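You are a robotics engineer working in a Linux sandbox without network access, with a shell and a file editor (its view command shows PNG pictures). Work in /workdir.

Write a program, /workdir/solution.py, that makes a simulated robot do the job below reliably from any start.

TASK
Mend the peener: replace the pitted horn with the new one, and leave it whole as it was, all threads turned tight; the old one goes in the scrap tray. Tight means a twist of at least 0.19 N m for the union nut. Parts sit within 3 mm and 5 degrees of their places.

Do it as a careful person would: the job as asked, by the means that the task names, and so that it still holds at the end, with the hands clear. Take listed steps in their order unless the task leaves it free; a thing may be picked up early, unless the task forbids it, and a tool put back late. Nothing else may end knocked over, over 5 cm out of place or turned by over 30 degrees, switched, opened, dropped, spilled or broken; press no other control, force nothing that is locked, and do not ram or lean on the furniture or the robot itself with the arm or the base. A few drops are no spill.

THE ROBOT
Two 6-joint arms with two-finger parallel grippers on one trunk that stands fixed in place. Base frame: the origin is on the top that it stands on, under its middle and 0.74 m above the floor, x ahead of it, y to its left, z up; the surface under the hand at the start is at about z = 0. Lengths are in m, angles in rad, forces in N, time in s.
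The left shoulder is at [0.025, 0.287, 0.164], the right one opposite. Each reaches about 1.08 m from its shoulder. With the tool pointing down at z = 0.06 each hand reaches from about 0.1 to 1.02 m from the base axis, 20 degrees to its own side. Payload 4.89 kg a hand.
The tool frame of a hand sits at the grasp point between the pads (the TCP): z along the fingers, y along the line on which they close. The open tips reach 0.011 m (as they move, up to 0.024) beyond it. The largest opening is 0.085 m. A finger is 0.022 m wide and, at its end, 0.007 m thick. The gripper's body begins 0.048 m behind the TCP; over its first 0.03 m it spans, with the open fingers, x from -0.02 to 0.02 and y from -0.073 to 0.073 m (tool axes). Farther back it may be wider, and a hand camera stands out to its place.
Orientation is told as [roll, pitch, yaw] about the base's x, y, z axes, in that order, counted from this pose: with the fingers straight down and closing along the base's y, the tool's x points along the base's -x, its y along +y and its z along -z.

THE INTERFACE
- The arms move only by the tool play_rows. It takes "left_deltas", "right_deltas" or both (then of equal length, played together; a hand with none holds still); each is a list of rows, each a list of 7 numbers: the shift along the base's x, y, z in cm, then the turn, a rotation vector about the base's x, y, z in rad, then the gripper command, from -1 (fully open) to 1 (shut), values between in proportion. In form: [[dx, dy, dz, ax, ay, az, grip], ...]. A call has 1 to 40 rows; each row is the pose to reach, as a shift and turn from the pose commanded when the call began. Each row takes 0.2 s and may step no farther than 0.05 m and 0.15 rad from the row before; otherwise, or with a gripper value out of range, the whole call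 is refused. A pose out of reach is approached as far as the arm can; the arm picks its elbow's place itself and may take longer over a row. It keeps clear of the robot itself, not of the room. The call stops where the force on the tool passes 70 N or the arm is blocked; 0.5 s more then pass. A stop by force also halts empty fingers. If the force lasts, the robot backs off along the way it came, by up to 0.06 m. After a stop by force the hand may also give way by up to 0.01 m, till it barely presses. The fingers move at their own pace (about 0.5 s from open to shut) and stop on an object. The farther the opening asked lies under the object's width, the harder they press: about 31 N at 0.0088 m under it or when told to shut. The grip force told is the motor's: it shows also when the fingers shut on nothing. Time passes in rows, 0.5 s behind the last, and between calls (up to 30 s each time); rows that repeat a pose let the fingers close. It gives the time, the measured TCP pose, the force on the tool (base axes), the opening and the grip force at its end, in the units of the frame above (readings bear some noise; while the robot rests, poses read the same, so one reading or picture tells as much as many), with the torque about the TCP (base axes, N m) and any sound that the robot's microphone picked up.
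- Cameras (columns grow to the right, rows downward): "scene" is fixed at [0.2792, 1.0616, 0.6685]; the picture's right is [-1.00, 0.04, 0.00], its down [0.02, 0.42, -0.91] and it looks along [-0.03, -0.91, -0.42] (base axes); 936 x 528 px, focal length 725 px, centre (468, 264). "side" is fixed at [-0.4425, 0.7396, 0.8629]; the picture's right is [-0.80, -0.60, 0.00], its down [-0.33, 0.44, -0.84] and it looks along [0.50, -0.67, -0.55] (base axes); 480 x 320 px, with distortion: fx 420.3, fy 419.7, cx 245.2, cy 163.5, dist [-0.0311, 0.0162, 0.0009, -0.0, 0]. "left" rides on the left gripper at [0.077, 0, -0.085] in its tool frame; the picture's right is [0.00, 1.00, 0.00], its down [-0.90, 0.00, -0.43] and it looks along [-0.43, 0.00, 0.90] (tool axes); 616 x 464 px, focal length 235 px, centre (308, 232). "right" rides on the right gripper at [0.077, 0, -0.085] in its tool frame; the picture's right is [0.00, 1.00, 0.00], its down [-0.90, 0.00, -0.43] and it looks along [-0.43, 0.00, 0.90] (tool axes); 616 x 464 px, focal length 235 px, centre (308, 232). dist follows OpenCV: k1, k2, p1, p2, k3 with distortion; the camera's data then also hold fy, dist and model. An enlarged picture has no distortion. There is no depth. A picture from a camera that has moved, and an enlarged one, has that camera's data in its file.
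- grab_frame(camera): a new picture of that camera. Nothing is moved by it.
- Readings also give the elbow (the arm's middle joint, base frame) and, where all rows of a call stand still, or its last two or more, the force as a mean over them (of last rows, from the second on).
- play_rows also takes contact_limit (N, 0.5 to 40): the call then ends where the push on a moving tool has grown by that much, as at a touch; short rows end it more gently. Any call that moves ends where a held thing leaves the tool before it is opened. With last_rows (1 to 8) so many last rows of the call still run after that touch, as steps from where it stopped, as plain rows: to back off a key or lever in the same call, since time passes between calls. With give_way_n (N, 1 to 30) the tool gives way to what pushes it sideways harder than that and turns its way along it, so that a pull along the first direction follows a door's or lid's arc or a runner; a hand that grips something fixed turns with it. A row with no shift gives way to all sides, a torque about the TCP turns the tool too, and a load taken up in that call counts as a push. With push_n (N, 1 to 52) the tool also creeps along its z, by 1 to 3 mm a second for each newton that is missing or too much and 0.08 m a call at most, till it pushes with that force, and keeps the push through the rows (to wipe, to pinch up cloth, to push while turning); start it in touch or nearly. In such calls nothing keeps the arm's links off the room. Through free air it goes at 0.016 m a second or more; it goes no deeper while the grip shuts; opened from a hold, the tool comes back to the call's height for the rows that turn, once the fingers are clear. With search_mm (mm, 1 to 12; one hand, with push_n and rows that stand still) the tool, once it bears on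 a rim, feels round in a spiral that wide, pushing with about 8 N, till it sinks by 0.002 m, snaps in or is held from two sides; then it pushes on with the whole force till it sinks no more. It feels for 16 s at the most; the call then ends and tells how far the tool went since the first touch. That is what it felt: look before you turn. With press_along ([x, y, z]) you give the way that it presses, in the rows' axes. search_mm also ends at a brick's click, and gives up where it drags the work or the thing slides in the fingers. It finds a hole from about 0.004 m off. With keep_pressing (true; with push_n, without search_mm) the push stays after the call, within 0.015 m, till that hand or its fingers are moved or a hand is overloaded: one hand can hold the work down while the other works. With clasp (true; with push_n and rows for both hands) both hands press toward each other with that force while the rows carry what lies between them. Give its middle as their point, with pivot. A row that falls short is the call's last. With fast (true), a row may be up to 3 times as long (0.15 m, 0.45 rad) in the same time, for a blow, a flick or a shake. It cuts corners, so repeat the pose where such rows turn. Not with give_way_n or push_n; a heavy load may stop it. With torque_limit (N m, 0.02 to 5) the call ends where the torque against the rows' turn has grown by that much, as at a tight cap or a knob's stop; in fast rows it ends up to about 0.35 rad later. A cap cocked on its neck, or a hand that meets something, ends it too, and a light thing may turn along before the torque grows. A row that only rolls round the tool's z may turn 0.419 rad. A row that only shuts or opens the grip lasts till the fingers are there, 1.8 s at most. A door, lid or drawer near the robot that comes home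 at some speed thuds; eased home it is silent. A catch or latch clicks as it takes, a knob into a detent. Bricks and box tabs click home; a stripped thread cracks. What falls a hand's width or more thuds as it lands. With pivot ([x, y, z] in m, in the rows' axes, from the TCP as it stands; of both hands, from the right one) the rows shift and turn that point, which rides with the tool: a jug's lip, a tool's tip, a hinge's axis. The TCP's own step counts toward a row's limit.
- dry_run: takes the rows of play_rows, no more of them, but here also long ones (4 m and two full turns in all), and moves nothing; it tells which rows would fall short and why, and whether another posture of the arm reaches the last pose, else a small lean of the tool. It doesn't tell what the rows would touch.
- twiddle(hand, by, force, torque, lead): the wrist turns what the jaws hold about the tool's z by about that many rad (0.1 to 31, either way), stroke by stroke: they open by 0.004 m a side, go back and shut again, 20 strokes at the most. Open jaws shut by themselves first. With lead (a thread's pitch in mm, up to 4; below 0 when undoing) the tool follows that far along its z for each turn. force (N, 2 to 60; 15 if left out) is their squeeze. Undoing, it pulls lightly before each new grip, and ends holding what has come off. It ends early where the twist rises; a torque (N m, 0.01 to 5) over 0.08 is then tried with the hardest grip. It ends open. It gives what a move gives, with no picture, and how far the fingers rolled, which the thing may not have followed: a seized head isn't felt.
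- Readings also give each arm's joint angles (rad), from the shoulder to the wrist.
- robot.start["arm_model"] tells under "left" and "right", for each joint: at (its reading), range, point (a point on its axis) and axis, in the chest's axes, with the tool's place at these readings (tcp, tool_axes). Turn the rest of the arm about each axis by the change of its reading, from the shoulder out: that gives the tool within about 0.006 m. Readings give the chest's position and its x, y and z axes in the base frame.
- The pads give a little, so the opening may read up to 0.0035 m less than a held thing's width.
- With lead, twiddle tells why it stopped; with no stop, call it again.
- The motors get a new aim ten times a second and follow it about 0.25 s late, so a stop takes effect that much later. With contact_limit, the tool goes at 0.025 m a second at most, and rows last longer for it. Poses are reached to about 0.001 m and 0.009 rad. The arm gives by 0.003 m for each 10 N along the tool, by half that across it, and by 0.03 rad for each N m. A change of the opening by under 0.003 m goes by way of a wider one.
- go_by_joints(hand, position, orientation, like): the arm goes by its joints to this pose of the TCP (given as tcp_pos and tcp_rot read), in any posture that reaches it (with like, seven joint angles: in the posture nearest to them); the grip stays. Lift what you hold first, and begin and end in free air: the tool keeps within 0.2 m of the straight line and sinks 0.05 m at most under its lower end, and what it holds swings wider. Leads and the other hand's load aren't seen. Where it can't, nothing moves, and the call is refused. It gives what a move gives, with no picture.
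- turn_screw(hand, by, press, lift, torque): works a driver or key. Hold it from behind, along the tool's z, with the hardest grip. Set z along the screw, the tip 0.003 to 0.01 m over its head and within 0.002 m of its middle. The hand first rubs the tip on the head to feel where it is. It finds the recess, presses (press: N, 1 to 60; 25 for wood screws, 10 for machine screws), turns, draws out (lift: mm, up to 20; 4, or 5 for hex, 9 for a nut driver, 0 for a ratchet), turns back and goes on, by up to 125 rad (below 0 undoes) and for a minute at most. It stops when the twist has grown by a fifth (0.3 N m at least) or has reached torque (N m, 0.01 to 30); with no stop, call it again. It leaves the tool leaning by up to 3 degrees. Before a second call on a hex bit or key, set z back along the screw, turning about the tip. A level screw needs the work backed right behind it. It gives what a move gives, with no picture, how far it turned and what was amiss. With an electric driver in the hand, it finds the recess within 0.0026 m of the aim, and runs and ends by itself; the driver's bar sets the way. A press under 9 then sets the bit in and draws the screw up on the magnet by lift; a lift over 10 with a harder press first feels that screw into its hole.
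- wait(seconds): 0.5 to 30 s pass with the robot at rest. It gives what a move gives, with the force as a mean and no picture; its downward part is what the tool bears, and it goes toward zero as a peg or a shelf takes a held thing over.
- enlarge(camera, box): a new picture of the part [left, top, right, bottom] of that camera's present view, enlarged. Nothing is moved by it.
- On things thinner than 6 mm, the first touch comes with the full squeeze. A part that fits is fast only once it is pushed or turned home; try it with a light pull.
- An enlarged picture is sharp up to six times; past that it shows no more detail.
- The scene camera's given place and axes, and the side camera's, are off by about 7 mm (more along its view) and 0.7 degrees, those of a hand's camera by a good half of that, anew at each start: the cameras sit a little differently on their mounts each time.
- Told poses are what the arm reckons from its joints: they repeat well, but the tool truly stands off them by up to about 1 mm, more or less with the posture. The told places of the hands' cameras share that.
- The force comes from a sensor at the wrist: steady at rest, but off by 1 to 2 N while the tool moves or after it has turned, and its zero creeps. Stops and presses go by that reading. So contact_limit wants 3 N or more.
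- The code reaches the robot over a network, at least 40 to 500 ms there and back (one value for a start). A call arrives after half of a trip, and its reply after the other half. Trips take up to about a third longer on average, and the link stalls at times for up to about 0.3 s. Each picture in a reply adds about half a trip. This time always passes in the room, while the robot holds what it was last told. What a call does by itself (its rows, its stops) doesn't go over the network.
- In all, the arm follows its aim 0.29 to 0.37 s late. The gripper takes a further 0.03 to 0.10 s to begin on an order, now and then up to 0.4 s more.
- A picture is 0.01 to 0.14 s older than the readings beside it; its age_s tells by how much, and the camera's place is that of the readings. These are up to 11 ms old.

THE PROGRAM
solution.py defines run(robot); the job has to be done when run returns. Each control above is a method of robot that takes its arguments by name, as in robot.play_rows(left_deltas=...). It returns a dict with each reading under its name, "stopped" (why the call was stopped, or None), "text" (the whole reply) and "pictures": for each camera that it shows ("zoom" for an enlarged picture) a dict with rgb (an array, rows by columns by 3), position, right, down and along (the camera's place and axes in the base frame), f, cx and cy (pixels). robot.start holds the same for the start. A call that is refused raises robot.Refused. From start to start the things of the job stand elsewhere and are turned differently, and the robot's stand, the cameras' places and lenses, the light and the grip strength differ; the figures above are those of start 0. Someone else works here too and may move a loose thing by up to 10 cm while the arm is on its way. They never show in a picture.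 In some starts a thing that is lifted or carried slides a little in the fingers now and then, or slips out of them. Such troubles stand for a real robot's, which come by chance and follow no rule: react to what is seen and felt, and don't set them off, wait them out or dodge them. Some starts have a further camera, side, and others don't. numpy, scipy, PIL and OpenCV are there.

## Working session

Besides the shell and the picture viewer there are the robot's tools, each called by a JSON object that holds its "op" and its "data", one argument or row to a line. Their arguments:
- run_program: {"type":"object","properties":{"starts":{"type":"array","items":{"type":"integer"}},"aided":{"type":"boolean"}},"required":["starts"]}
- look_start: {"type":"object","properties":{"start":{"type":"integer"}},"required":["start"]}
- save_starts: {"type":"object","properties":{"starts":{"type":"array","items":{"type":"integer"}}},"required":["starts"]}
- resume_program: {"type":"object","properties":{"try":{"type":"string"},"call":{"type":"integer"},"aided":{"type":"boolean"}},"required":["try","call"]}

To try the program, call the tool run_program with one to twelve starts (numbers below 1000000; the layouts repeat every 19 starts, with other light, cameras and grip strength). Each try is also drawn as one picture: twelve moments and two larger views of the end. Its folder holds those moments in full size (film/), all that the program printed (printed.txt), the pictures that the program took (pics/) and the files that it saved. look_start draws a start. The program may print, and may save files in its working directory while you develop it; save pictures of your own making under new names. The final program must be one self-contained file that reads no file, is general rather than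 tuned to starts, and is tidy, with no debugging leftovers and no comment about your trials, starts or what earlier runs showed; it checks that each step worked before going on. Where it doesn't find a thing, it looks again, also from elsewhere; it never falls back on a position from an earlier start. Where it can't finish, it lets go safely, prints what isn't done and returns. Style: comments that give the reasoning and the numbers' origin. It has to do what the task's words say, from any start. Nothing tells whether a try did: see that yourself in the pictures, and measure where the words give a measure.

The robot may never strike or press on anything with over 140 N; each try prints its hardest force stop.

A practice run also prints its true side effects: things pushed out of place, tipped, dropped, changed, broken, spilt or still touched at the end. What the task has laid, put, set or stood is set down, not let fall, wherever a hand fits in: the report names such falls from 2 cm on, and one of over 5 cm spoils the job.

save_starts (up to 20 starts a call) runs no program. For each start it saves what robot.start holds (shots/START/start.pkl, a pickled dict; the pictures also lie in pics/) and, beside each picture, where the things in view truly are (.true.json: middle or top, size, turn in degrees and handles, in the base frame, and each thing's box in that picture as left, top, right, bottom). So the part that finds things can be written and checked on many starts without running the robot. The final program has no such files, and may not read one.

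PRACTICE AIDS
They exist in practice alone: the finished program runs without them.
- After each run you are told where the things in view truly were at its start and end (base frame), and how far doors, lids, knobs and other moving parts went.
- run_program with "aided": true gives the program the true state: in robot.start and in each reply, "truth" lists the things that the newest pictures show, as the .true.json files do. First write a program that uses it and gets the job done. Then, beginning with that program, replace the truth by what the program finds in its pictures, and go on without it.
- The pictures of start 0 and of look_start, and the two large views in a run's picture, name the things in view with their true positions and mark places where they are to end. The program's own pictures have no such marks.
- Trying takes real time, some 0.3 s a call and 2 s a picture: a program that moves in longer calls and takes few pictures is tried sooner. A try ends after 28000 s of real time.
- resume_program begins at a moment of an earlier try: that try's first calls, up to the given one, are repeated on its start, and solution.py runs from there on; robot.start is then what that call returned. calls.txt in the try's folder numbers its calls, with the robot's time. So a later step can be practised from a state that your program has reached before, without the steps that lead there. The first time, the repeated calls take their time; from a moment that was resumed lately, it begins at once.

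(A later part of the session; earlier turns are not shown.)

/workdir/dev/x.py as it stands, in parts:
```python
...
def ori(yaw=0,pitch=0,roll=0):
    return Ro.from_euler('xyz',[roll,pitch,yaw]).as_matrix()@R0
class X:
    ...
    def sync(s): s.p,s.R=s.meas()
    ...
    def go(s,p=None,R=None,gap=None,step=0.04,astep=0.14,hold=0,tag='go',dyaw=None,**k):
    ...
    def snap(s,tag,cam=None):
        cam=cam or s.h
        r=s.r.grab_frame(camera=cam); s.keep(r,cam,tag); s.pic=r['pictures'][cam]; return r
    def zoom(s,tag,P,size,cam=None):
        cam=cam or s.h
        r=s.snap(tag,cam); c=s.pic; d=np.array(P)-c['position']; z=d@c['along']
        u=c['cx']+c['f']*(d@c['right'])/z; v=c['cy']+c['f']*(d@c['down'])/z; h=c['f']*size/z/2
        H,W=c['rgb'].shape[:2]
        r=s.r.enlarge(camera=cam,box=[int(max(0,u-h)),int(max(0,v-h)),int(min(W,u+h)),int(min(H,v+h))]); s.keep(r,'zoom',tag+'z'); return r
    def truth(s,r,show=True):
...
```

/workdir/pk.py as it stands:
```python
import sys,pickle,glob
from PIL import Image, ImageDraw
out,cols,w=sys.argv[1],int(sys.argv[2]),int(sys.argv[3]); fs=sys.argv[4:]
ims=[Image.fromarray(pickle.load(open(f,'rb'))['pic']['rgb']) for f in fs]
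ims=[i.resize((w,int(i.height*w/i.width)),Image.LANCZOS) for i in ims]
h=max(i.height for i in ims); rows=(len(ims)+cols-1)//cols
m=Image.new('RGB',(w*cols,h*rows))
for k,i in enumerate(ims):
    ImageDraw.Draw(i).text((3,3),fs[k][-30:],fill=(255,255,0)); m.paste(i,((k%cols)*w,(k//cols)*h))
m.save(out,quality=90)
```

View /workdir/v/a.jpg

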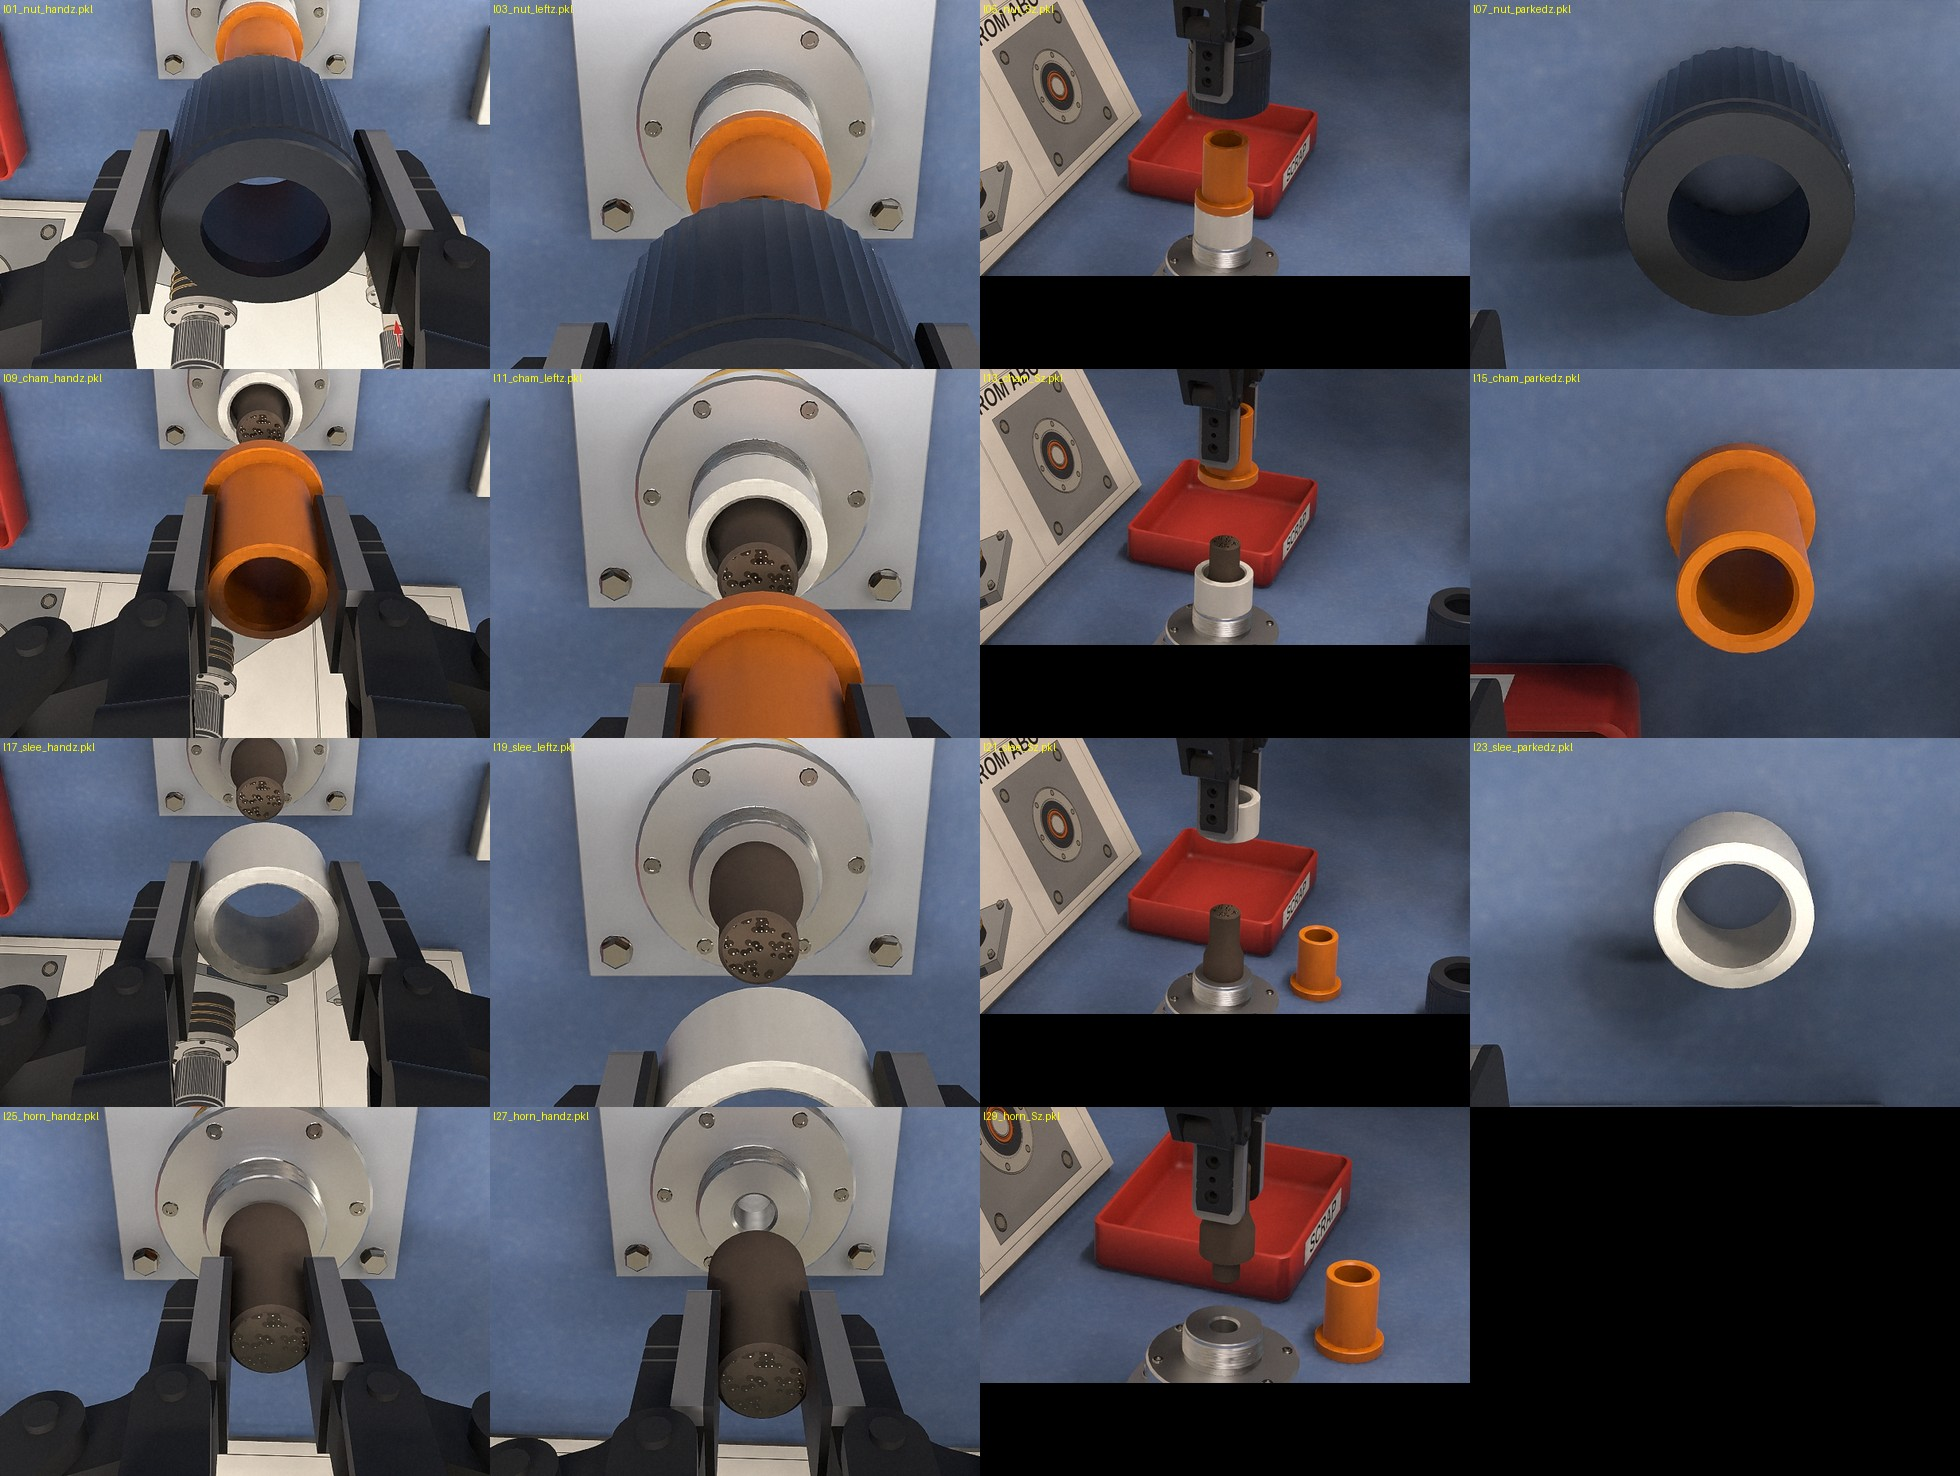

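```bash
cd /workdir; tail -1 runs/007*/calls.txt; cat dev/x.py - > solution.py <<'E'
def run(robot):
    a=X(robot,'left')
    P=np.array([0.275,0,0]); 
    a.go([0.345,-0.22,0.16]); a.go([0.345,-0.21,0.08],ori(-np.pi/2,-0.8)); a.go([0.345,-0.21,0.03],step=0.004,contact_limit=4,tag='touch')
    a.truth(a.zoom('tray',[0.345,-0.22,0.04],0.16,'scene'))
    a.go(gap=0.04); a.go([0.345,-0.21,0.12]); a.truth(a.zoom('tray',[0.345,-0.22,0.01],0.14))
    a.go([0.3,-0.1,0.2],ori(0))
    def fetch(name,xy,z,ztop,zin,err):
        a.go([*xy,0.2],gap=0.07); a.go([*xy,z]); a.go(gap=0,tag='grip'); a.go([*xy,ztop+0.015]); 
        q=P[:2]+err
        a.go([*q,ztop+0.015]); a.truth(a.zoom(name,a.p-[0,0,0.03],0.09))
        a.go([*q,ztop+0.003])
        r=a.go([*q,zin-0.002],step=0.002,contact_limit=6,tag='insert')
        a.truth(a.snap(name))
        if a.p[2]>zin+0.002:
            a.go(hold=5,push_n=8,search_mm=3,tag='search')
            a.truth(a.snap(name))
    fetch('horn',(0.223,0.124),0.059,0.137,0.124,[0.0,0.0012]); a.go(gap=0.05); a.go([*P[:2],0.17]); a.truth(a.zoom('hornin',[*P[:2],0.1],0.08))
    fetch('slee',(0.150,0.0195),0.028,0.148,0.106,[0.0012,0.0]); a.go(gap=0.06); a.go([*P[:2],0.17]); a.truth(a.zoom('sleein',[*P[:2],0.1],0.08))
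    fetch('cham',(0.2507,-0.1294),0.038,0.158,0.138,[0.0,0.0012]); a.go(gap=0.06); a.go([*P[:2],0.18]); a.truth(a.zoom('chamin',[*P[:2],0.1],0.08))
    fetch('nut',(0.150,-0.1205),0.032,0.174,0.110,[0.0,0.0])
    z=a.p[2]
    for i in range(7):
        a.go(gap=0.06,tag='open'); a.go(dyaw=1.6 if i==0 else 4.8,astep=0.41); a.go(gap=0,tag='grip')
        r=a.go([*P[:2],a.p[2]-0.0015*4.8/6.283-0.001],dyaw=-4.8,astep=0.14,torque_limit=0.2,tag='turn'); a.sync()
        a.truth(a.snap('nut'))
        if r['stopped']: break
E
```

```text
113 237.7 s enlarge
```

{"op": "resume_program", "data": {
  "try": "007_start15",
  "call": 113,
  "aided": true
}}

```text
start 15: the program ran to its end; ended at 421 s after 94 calls; force stops 0; side effects: union is still touched; picture: runs/008_start15/film.png
truly, at the start (base frame, m): horn middle [0.223, 0.124, 0.028], turned -79.0 degrees; shot chamber middle [0.275, 0.0, 0.121], turned -90.0 degrees; union nut middle [0.275, 0.0, 0.092], turned -90.0 degrees; scrap tray top [0.345, -0.22, 0.004], turned -90.0 degrees; horn stand middle [0.335, 0.2, 0.015], turned -90.0 degrees; leaflet middle [0.536, -0.063, 0.133], turned -93.0 degrees; grease tub middle [0.645, -0.61, 0.045], turned -105.0 degrees; sleeve carton middle [0.64, 0.58, 0.03], turned -83.0 degrees
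truly, at the end (base frame, m): horn middle [0.275, 0.0, 0.093], turned -78.0 degrees; guide sleeve middle [0.276, 0.0, 0.089], turned -90.0 degrees; shot chamber middle [0.276, 0.0, 0.121], turned -90.0 degrees; union nut middle [0.275, 0.0, 0.092], turned -16.0 degrees; pitted horn middle [0.348, -0.214, 0.016], turned 179.0 degrees; scrap tray top [0.345, -0.22, 0.004], turned -90.0 degrees; horn stand middle [0.335, 0.2, 0.015], turned -90.0 degrees; scrap tray middle [0.345, -0.22, 0.014], turned -90.0 degrees; leaflet middle [0.536, -0.063, 0.133], turned -93.0 degrees; grease tub middle [0.645, -0.61, 0.045], turned -105.0 degrees
] gap 0.0601 gf 0.1 stop None []
go t 383.4 p [0.2751, -0.0004, 0.1038] r [0.001, 0.004, 1.595] F [-0.2, 0.3, 0.6] T [-0.04, 0.0, 0.03] gap 0.0601 gf 0.1 stop None []
grip t 385.2 p [0.2746, -0.0005, 0.1039] r [0.002, 0.003, 1.594] F [-3.5, -1.3, 0.4] T [-0.01, -0.01, 0.03] gap 0.0468 gf 41.2 stop None []
turn t 395.0 p [0.2758, 0.0003, 0.103] r [-0.001, 0.005, 3.081] F [-4.9, 8.3, 12.1] T [-0.3, -0.81, 0.14] gap 0.0468 gf 41.7 stop None []
   truth horn [0.275, 0.0] z[0.065, 0.12] y-78.0 t0 | guide sleeve [0.276, 0.0] z[0.078, 0.1] y-90.0 t0[0.034, 0.034, 0.022] | shot chamber [0.276, 0.0] z[0.1, 0.142] y-90.0 t0 | union nut [0.275, 0.0] z[0.073, 0.113] y-47.0 t0 | pitted horn [0.348, -0.214] z[-0.002, 0.033] y179.0 t96
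open t 396.9 p [0.2758, 0.0004, 0.1029] r [-0.001, 0.005, 3.079] F [-5.4, 3.2, 8.9] T [-0.25, -0.85, 0.08] gap 0.0605 gf 0.0 stop None []
go t 400.1 p [0.2752, -0.0008, 0.1018] r [0.0, 0.003, 1.6] F [-0.2, 0.0, 0.3] T [-0.01, -0.07, 0.0] gap 0.0605 gf 0.1 stop None []
grip t 401.9 p [0.2746, -0.0011, 0.102] r [0.002, 0.003, 1.599] F [0.4, 0.0, 0.8] T [-0.03, 0.05, 0.0] gap 0.0468 gf 42.0 stop None []
turn t 411.4 p [0.276, 0.0004, 0.1007] r [-0.002, 0.007, 3.082] F [-2.8, 9.1, 11.1] T [-0.2, -1.05, 0.09] gap 0.0468 gf 41.2 stop None []
   truth horn [0.275, 0.0] z[0.065, 0.12] y-78.0 t0 | guide sleeve [0.276, 0.0] z[0.078, 0.1] y-90.0 t0[0.034, 0.034, 0.022] | shot chamber [0.276, 0.0] z[0.1, 0.142] y-90.0 t0 | union nut [0.275, 0.0] z[0.072, 0.112] y38.0 t0 | pitted horn [0.348, -0.214] z[-0.002, 0.033] y179.0 t96
open t 413.2 p [0.2761, 0.0005, 0.1006] r [-0.002, 0.007, 3.08] F [-5.6, 2.9, 9.0] T [-0.18, -0.85, 0.07] gap 0.0605 gf 0.0 stop None []
go t 416.4 p [0.2743, -0.0012, 0.0998] r [-0.005, 0.005, 1.599] F [0.0, 0.0, -0.1] T [-0.01, 0.02, 0.02] gap 0.0605 gf 0.0 stop None []
grip t 418.2 p [0.2744, -0.0012, 0.1001] r [-0.005, 0.005, 1.599] F [-0.1, 0.1, -0.2] T [-0.02, 0.04, 0.0] gap 0.0464 gf 41.4 stop None []
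turn t 420.6 p [0.2733, -0.0005, 0.0997] r [-0.004, 0.003, 0.691] F [-1.1, 0.9, 1.9] T [0.09, -0.19, -0.28] gap 0.046 gf 40.9 stop stopped in row 9 (left hand): the torque grew by the amount asked; the commanded pose is now the measured one []
   truth horn [0.275, 0.0] z[0.065, 0.12] y-78.0 t0 | guide sleeve [0.276, 0.0] z[0.078, 0.1] y-90.0 t0[0.034, 0.034, 0.022] | shot chamber [0.276, 0.0] z[0.1, 0.142] y-90.0 t0 | union nut [0.275, 0.0] z[0.072, 0.111] y-16.0 t0 | pitted horn [0.348, -0.214] z[-0.002, 0.033] y179.0 t96
```

```bash
cd /workdir; grep -v '^go' runs/008*/printed.txt | sed 's/; the commanded pose.*//'; cd runs/008*; python3 ../../pk.py ../../v/a.jpg 3 490 l*z.pkl
```

```text
touch t 246.0 p [0.3444, -0.2108, 0.0486] r [0.0, -0.804, -1.565] F [0.7, -0.2, 0.3] T [-0.07, 0.04, -0.03] gap 0.0179 gf 41.9 stop stopped in row 11 (left hand): the force on the tool changed by as much as was asked
   truth horn [0.223, 0.124] z[0.0, 0.055] y-79.0 t0 | guide sleeve [0.15, 0.019] z[0.0, 0.022] y-90.0 t0[0.034, 0.034, 0.022] | shot chamber [0.25, -0.13] z[0.0, 0.042] y-89.0 t0 | union nut [0.15, -0.121] z[0.0, 0.039] y-25.0 t0
   truth horn [0.223, 0.124] z[0.0, 0.055] y-79.0 t0 | guide sleeve [0.15, 0.019] z[0.0, 0.022] y-90.0 t0[0.034, 0.034, 0.022] | shot chamber [0.25, -0.13] z[0.0, 0.042] y-89.0 t0 | union nut [0.15, -0.121] z[0.0, 0.039] y-25.0 t0 | pitted horn [0.348, -0.214] z[-0.002, 0.033] y179.0 t96
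grip t 257.9 p [0.2234, 0.1253, 0.0593] r [-0.005, 0.002, -0.005] F [1.1, 0.5, -3.7] T [-0.15, 0.26, 0.01] gap 0.0175 gf 42.0 stop None []
   truth horn [0.274, 0.002] z[0.092, 0.147] y-79.0 t0 | guide sleeve [0.15, 0.019] z[0.0, 0.022] y-90.0 t0[0.034, 0.034, 0.022] | shot chamber [0.25, -0.13] z[0.0, 0.042] y-89.0 t0 | union nut [0.15, -0.121] z[0.0, 0.039] y-25.0 t0 | pitted horn [0.348, -0.214] z[-0.002, 0.033] y179.0 t96
insert t 265.5 p [0.2755, 0.0012, 0.1243] r [-0.009, 0.0, -0.005] F [0.0, -0.5, 0.6] T [0.01, -0.01, 0.02] gap 0.0175 gf 41.7 stop stopped in row 10 (left hand): the force on the tool changed by as much as was asked
   truth horn [0.275, 0.001] z[0.065, 0.12] y-79.0 t1 | guide sleeve [0.15, 0.019] z[0.0, 0.022] y-90.0 t0[0.034, 0.034, 0.022] | shot chamber [0.25, -0.13] z[0.0, 0.042] y-89.0 t0 | union nut [0.15, -0.121] z[0.0, 0.039] y-25.0 t0 | pitted horn [0.348, -0.214] z[-0.002, 0.033] y179.0 t96
   truth horn [0.275, 0.0] z[0.065, 0.12] y-79.0 t0 | guide sleeve [0.15, 0.019] z[0.0, 0.022] y-90.0 t0[0.034, 0.034, 0.022] | shot chamber [0.25, -0.13] z[0.0, 0.042] y-89.0 t0 | union nut [0.15, -0.121] z[0.0, 0.039] y-25.0 t0 | pitted horn [0.348, -0.214] z[-0.002, 0.033] y179.0 t96
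grip t 274.4 p [0.1495, 0.0202, 0.0283] r [-0.004, 0.002, -0.004] F [0.4, 0.1, 0.0] T [-0.04, 0.02, 0.0] gap 0.0343 gf 41.3 stop None []
   truth horn [0.275, 0.0] z[0.065, 0.12] y-79.0 t0 | guide sleeve [0.276, 0.001] z[0.135, 0.157] y-90.0 t0[0.034, 0.034, 0.022] | shot chamber [0.25, -0.13] z[0.0, 0.042] y-89.0 t0 | union nut [0.15, -0.121] z[0.0, 0.039] y-25.0 t0 | pitted horn [0.348, -0.214] z[-0.002, 0.033] y179.0 t96
insert t 284.8 p [0.2756, 0.0009, 0.106] r [-0.004, 0.002, -0.005] F [-0.5, -0.6, 1.0] T [0.02, 0.0, -0.01] gap 0.0343 gf 41.8 stop stopped in row 24 (left hand): the force on the tool changed by as much as was asked
   truth horn [0.275, 0.0] z[0.065, 0.12] y-79.0 t0 | guide sleeve [0.276, 0.0] z[0.078, 0.1] y-90.0 t0[0.034, 0.034, 0.022] | shot chamber [0.25, -0.13] z[0.0, 0.042] y-89.0 t0 | union nut [0.15, -0.121] z[0.0, 0.039] y-25.0 t0 | pitted horn [0.348, -0.214] z[-0.002, 0.033] y179.0 t96
   truth horn [0.275, 0.0] z[0.065, 0.12] y-79.0 t0 | guide sleeve [0.276, 0.0] z[0.078, 0.1] y-91.0 t0[0.034, 0.034, 0.022] | shot chamber [0.25, -0.13] z[0.0, 0.042] y-89.0 t0 | union nut [0.15, -0.121] z[0.0, 0.039] y-25.0 t0 | pitted horn [0.348, -0.214] z[-0.002, 0.033] y179.0 t96
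grip t 292.8 p [0.2513, -0.1295, 0.0383] r [-0.003, 0.002, -0.005] F [-0.1, -0.2, 0.1] T [0.06, -0.03, 0.01] gap 0.0265 gf 41.8 stop None []
   truth horn [0.275, 0.0] z[0.065, 0.12] y-79.0 t0 | guide sleeve [0.276, 0.0] z[0.078, 0.1] y-91.0 t0[0.034, 0.034, 0.022] | shot chamber [0.274, 0.0] z[0.135, 0.177] y-89.0 t0 | union nut [0.15, -0.121] z[0.0, 0.039] y-25.0 t0 | pitted horn [0.348, -0.214] z[-0.002, 0.033] y179.0 t96
insert t 300.9 p [0.2756, 0.001, 0.138] r [-0.003, 0.002, -0.004] F [-1.1, 1.0, 5.1] T [0.01, -0.04, 0.01] gap 0.0265 gf 42.0 stop None []
   truth horn [0.275, 0.0] z[0.065, 0.12] y-78.0 t0 | guide sleeve [0.275, 0.0] z[0.078, 0.1] y-90.0 t0[0.034, 0.034, 0.022] | shot chamber [0.274, 0.001] z[0.1, 0.142] y-89.0 t0 | union nut [0.15, -0.121] z[0.0, 0.039] y-25.0 t0 | pitted horn [0.348, -0.214] z[-0.002, 0.033] y179.0 t96
   truth horn [0.275, 0.0] z[0.065, 0.12] y-78.0 t0 | guide sleeve [0.275, 0.0] z[0.078, 0.1] y-90.0 t0[0.034, 0.034, 0.022] | shot chamber [0.274, 0.001] z[0.1, 0.142] y-89.0 t0 | union nut [0.15, -0.121] z[0.0, 0.039] y-25.0 t0 | pitted horn [0.348, -0.214] z[-0.002, 0.033] y179.0 t96
grip t 310.1 p [0.15, -0.1202, 0.0322] r [-0.003, 0.002, -0.003] F [-0.2, 0.3, -0.4] T [-0.07, -0.04, 0.01] gap 0.0468 gf 41.7 stop None []
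   truth horn [0.275, 0.0] z[0.065, 0.12] y-78.0 t0 | guide sleeve [0.275, 0.0] z[0.078, 0.1] y-90.0 t0[0.034, 0.034, 0.022] | shot chamber [0.274, 0.001] z[0.1, 0.142] y-89.0 t0 | union nut [0.275, 0.0] z[0.157, 0.196] y-25.0 t0 | pitted horn [0.348, -0.214] z[-0.002, 0.033] y179.0 t96
insert t 320.1 p [0.2756, -0.0004, 0.1402] r [-0.003, 0.002, -0.003] F [-0.1, 0.2, -2.1] T [-0.01, -0.03, 0.0] gap 0.0468 gf 41.6 stop stopped in row 22 (left hand): the force on the tool changed by as much as was asked
   truth horn [0.275, 0.0] z[0.065, 0.12] y-78.0 t0 | guide sleeve [0.275, 0.0] z[0.078, 0.1] y-90.0 t0[0.034, 0.034, 0.022] | shot chamber [0.275, 0.0] z[0.1, 0.142] y-89.0 t0 | union nut [0.276, -0.001] z[0.108, 0.147] y-25.0 t0 | pitted horn [0.348, -0.214] z[-0.002, 0.033] y179.0 t96
search t 325.8 p [0.2758, 0.0005, 0.1103] r [-0.002, 0.002, -0.003] F [0.7, -0.6, -2.3] T [0.03, 0.01, -0.02] gap 0.0468 gf 41.7 stop stopped in row 6 (left hand): it sank and bears again, or is held from two sides
   truth horn [0.275, 0.0] z[0.065, 0.12] y-78.0 t0 | guide sleeve [0.276, 0.0] z[0.078, 0.1] y-90.0 t0[0.034, 0.034, 0.022] | shot chamber [0.276, 0.0] z[0.1, 0.142] y-90.0 t0 | union nut [0.275, 0.0] z[0.078, 0.117] y-27.0 t0 | pitted horn [0.348, -0.214] z[-0.002, 0.033] y179.0 t96
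open t 327.2 p [0.2758, 0.0005, 0.1103] r [-0.002, 0.002, -0.003] F [0.2, 0.2, 0.3] T [-0.02, 0.02, -0.04] gap 0.0601 gf 0.0 stop None []
grip t 330.6 p [0.2748, 0.0004, 0.1106] r [0.003, 0.0, 1.599] F [-0.2, -2.4, -3.6] T [0.02, 0.64, -0.07] gap 0.0468 gf 41.2 stop None []
turn t 342.1 p [0.2747, 0.0005, 0.1097] r [0.002, 0.0, 3.081] F [-7.9, 7.1, 12.5] T [-0.24, -0.92, 0.15] gap 0.0468 gf 41.4 stop None []
   truth horn [0.275, 0.0] z[0.065, 0.12] y-78.0 t0 | guide sleeve [0.276, 0.0] z[0.078, 0.1] y-90.0 t0[0.034, 0.034, 0.022] | shot chamber [0.276, 0.0] z[0.1, 0.142] y-90.0 t0 | union nut [0.275, 0.0] z[0.077, 0.116] y57.0 t0 | pitted horn [0.348, -0.214] z[-0.002, 0.033] y179.0 t96
open t 343.9 p [0.2747, 0.0005, 0.1096] r [0.002, 0.0, 3.081] F [-5.6, 2.9, 9.0] T [-0.2, -0.91, 0.1] gap 0.0601 gf 0.1 stop None []
grip t 349.0 p [0.2745, 0.0004, 0.1081] r [-0.005, 0.002, 1.597] F [-0.3, 0.2, 0.4] T [-0.06, -0.06, 0.02] gap 0.046 gf 41.7 stop None []
turn t 359.6 p [0.2749, 0.0001, 0.107] r [-0.007, 0.002, 3.075] F [-7.5, 6.5, 12.3] T [0.07, -0.71, 0.11] gap 0.046 gf 42.1 stop None []
   truth horn [0.275, 0.0] z[0.065, 0.12] y-78.0 t0 | guide sleeve [0.276, 0.0] z[0.078, 0.1] y-90.0 t0[0.034, 0.034, 0.022] | shot chamber [0.276, 0.0] z[0.1, 0.142] y-90.0 t0 | union nut [0.275, 0.0] z[0.076, 0.115] y142.0 t0 | pitted horn [0.348, -0.214] z[-0.002, 0.033] y179.0 t96
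open t 361.4 p [0.2749, 0.0001, 0.107] r [-0.007, 0.002, 3.074] F [-5.3, 2.8, 8.5] T [-0.16, -0.81, 0.09] gap 0.0608 gf 0.0 stop None []
grip t 366.5 p [0.2747, -0.0003, 0.1065] r [-0.002, -0.002, 1.595] F [-3.5, -1.8, 0.1] T [0.08, -0.02, -0.02] gap 0.0468 gf 41.5 stop None []
turn t 378.3 p [0.2753, 0.0004, 0.1053] r [-0.005, 0.005, 3.083] F [-7.9, 6.7, 12.1] T [-0.29, -0.86, 0.15] gap 0.0468 gf 41.5 stop None []
   truth horn [0.275, 0.0] z[0.065, 0.12] y-78.0 t0 | guide sleeve [0.276, 0.0] z[0.078, 0.1] y-90.0 t0[0.034, 0.034, 0.022] | shot chamber [0.276, 0.0] z[0.1, 0.142] y-90.0 t0 | union nut [0.275, 0.0] z[0.075, 0.114] y-132.0 t0 | pitted horn [0.348, -0.214] z[-0.002, 0.033] y179.0 t96
open t 380.2 p [0.2753, 0.0005, 0.1052] r [-0.005, 0.003, 3.083] F [-5.8, 3.3, 9.0] T [-0.25, -0.88, 0.1] gap 0.0601 gf 0.1 stop None []
grip t 385.2 p [0.2746, -0.0005, 0.1039] r [0.002, 0.003, 1.594] F [-3.5, -1.3, 0.4] T [-0.01, -0.01, 0.03] gap 0.0468 gf 41.2 stop None []
turn t 395.0 p [0.2758, 0.0003, 0.103] r [-0.001, 0.005, 3.081] F [-4.9, 8.3, 12.1] T [-0.3, -0.81, 0.14] gap 0.0468 gf 41.7 stop None []
   truth horn [0.275, 0.0] z[0.065, 0.12] y-78.0 t0 | guide sleeve [0.276, 0.0] z[0.078, 0.1] y-90.0 t0[0.034, 0.034, 0.022] | shot chamber [0.276, 0.0] z[0.1, 0.142] y-90.0 t0 | union nut [0.275, 0.0] z[0.073, 0.113] y-47.0 t0 | pitted horn [0.348, -0.214] z[-0.002, 0.033] y179.0 t96
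open t 396.9 p [0.2758, 0.0004, 0.1029] r [-0.001, 0.005, 3.079] F [-5.4, 3.2, 8.9] T [-0.25, -0.85, 0.08] gap 0.0605 gf 0.0 stop None []
grip t 401.9 p [0.2746, -0.0011, 0.102] r [0.002, 0.003, 1.599] F [0.4, 0.0, 0.8] T [-0.03, 0.05, 0.0] gap 0.0468 gf 42.0 stop None []
turn t 411.4 p [0.276, 0.0004, 0.1007] r [-0.002, 0.007, 3.082] F [-2.8, 9.1, 11.1] T [-0.2, -1.05, 0.09] gap 0.0468 gf 41.2 stop None []
   truth horn [0.275, 0.0] z[0.065, 0.12] y-78.0 t0 | guide sleeve [0.276, 0.0] z[0.078, 0.1] y-90.0 t0[0.034, 0.034, 0.022] | shot chamber [0.276, 0.0] z[0.1, 0.142] y-90.0 t0 | union nut [0.275, 0.0] z[0.072, 0.112] y38.0 t0 | pitted horn [0.348, -0.214] z[-0.002, 0.033] y179.0 t96
open t 413.2 p [0.2761, 0.0005, 0.1006] r [-0.002, 0.007, 3.08] F [-5.6, 2.9, 9.0] T [-0.18, -0.85, 0.07] gap 0.0605 gf 0.0 stop None []
grip t 418.2 p [0.2744, -0.0012, 0.1001] r [-0.005, 0.005, 1.599] F [-0.1, 0.1, -0.2] T [-0.02, 0.04, 0.0] gap 0.0464 gf 41.4 stop None []
turn t 420.6 p [0.2733, -0.0005, 0.0997] r [-0.004, 0.003, 0.691] F [-1.1, 0.9, 1.9] T [0.09, -0.19, -0.28] gap 0.046 gf 40.9 stop stopped in row 9 (left hand): the torque grew by the amount asked
   truth horn [0.275, 0.0] z[0.065, 0.12] y-78.0 t0 | guide sleeve [0.276, 0.0] z[0.078, 0.1] y-90.0 t0[0.034, 0.034, 0.022] | shot chamber [0.276, 0.0] z[0.1, 0.142] y-90.0 t0 | union nut [0.275, 0.0] z[0.072, 0.111] y-16.0 t0 | pitted horn [0.348, -0.214] z[-0.002, 0.033] y179.0 t96
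```

View /workdir/v/a.jpg

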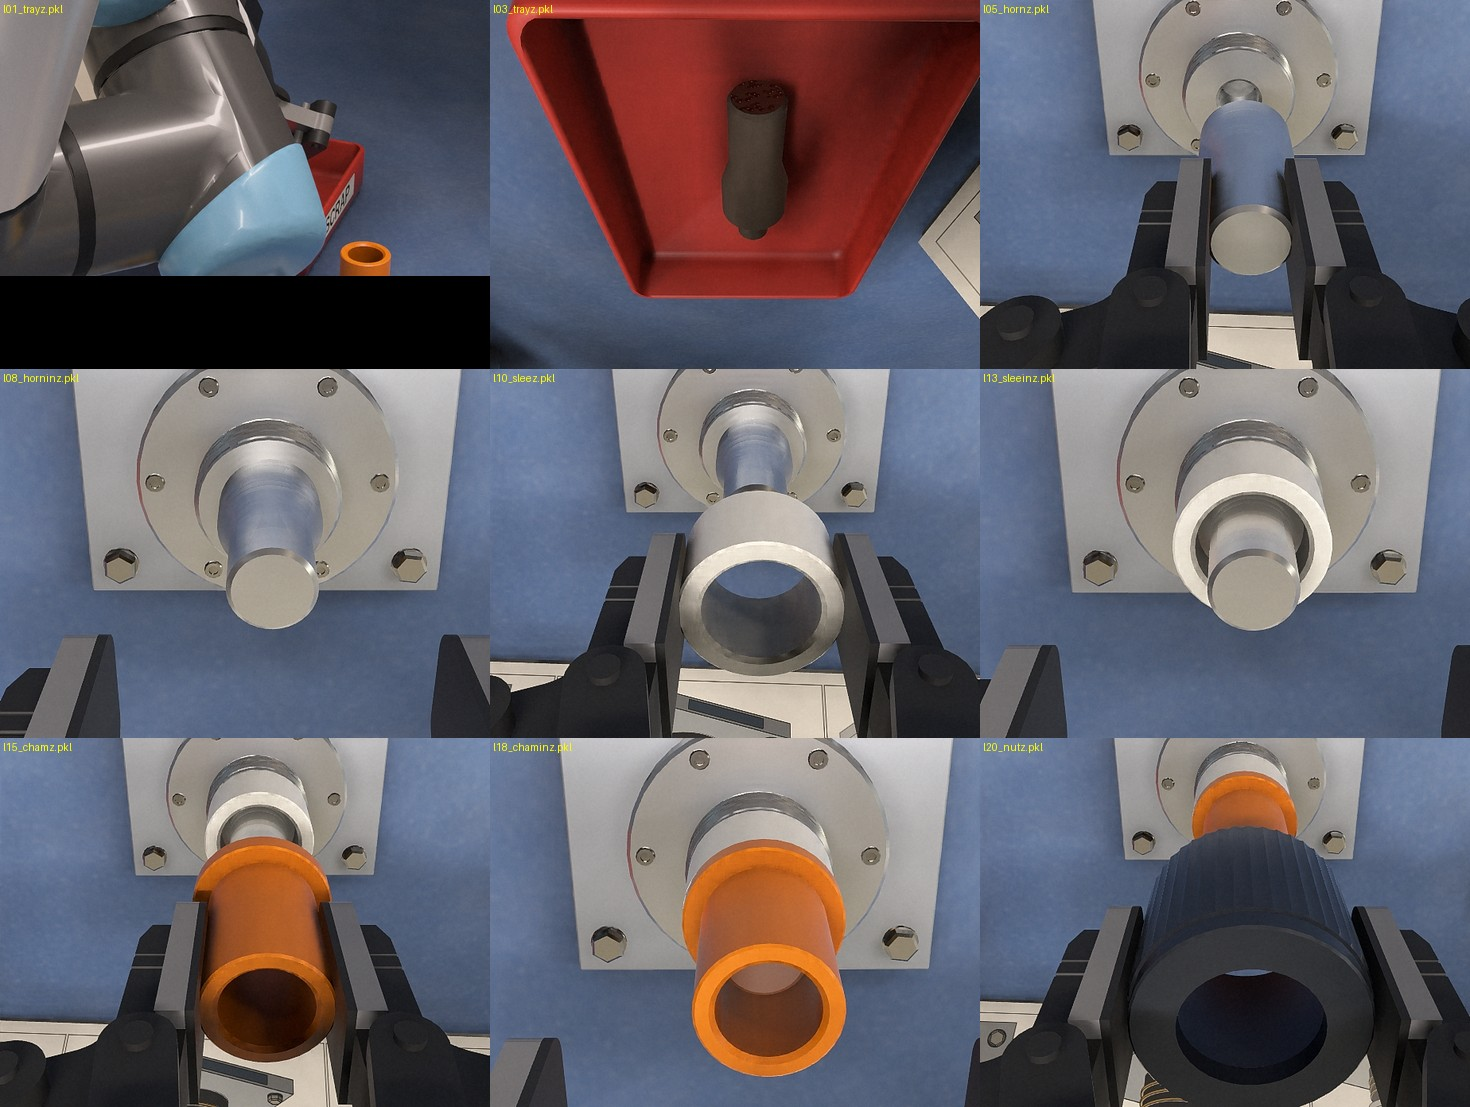

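```bash
cd /workdir
cat dev/x.py - > solution.py <<'E'
def run(robot):
    T=X(robot,'left').truth(robot.start); P=np.array(T['union nut']['centre'])
    L=X(robot,'left'); Rr=X(robot,'right')
    H=np.array(T['horn']['centre'])
    use='left' if min(np.linalg.norm(q[:2]-[0.06,0.42]) for q in (H,P))>0.36 else 'right'
    a,b=(L,Rr) if use=='left' else (Rr,L); sg=1 if use=='left' else -1
    b.go([*b.p[:2],0.38]); b.go([0.42,-sg*0.5,0.38])
    a.go([*a.p[:2],0.38]); a.go([0.27,0.04,0.36]); a.truth(a.snap('over'))
    a.go([0.25,sg*0.10,0.33],ori(-sg*1.57)); a.truth(a.snap('over'))
    a.go([0.25,-sg*0.15,0.33],ori(0)); a.truth(a.snap('over'))
    for yaw,d,z in ((sg*1.3,0,0.18),(-sg*0.3,0,0.18),(-sg*1.9,0,0.18),(-sg*1.9,0.05,0.2)):
        a.go([P[0]+d,P[1],z],ori(yaw)); a.zoom('cal',[P[0],P[1],0.105],0.10)
    def H_(r):
        nonlocal H,T
        t=a.truth(r)
        if 'horn' in t: T=t; H=np.array(t['horn']['centre'])
    a.go([H[0],H[1],0.2],ori(-sg*1.57)); H_(a.zoom('horn',H,0.09))
    a.go([H[0],H[1],0.17],ori(0)); H_(a.zoom('horn',H,0.09))
    for k in range(2):
        H0=H.copy()
        if T['horn']['tilt']>45:
            yaw=(np.radians(T['horn']['yaw'])+np.pi/2)%np.pi-np.pi/2; z=0.027
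        else:
            d=H-P; yaw=(np.arctan2(d[1],d[0])+np.pi/2)%np.pi-np.pi/2; z=H[2]+0.0315
            if H[0]<0.15: yaw=1.57*np.sign(d[1])*-1
        if np.linalg.norm((H-P)[:2])<0.06: return
        a.go([H[0],H[1],0.17],ori(yaw),gap=0.05); a.go([H[0],H[1],0.09],contact_limit=8); H_(a.zoom('horn',H,0.09))
        if np.linalg.norm(H-H0)<0.003: break
    a.go([H[0],H[1],z],contact_limit=8); H_(a.snap('down')); a.go(gap=0,tag='grip'); H_(a.snap('grip'))
    a.go([H[0],H[1],0.22],tag='lift'); H_(a.zoom('held',a.p-[0,0,0.02],0.09))
    a.go([P[0],P[1],0.22],tag='carry'); H_(a.zoom('held',a.p-[0,0,0.02],0.09))
E
```

```text
(no output)
```

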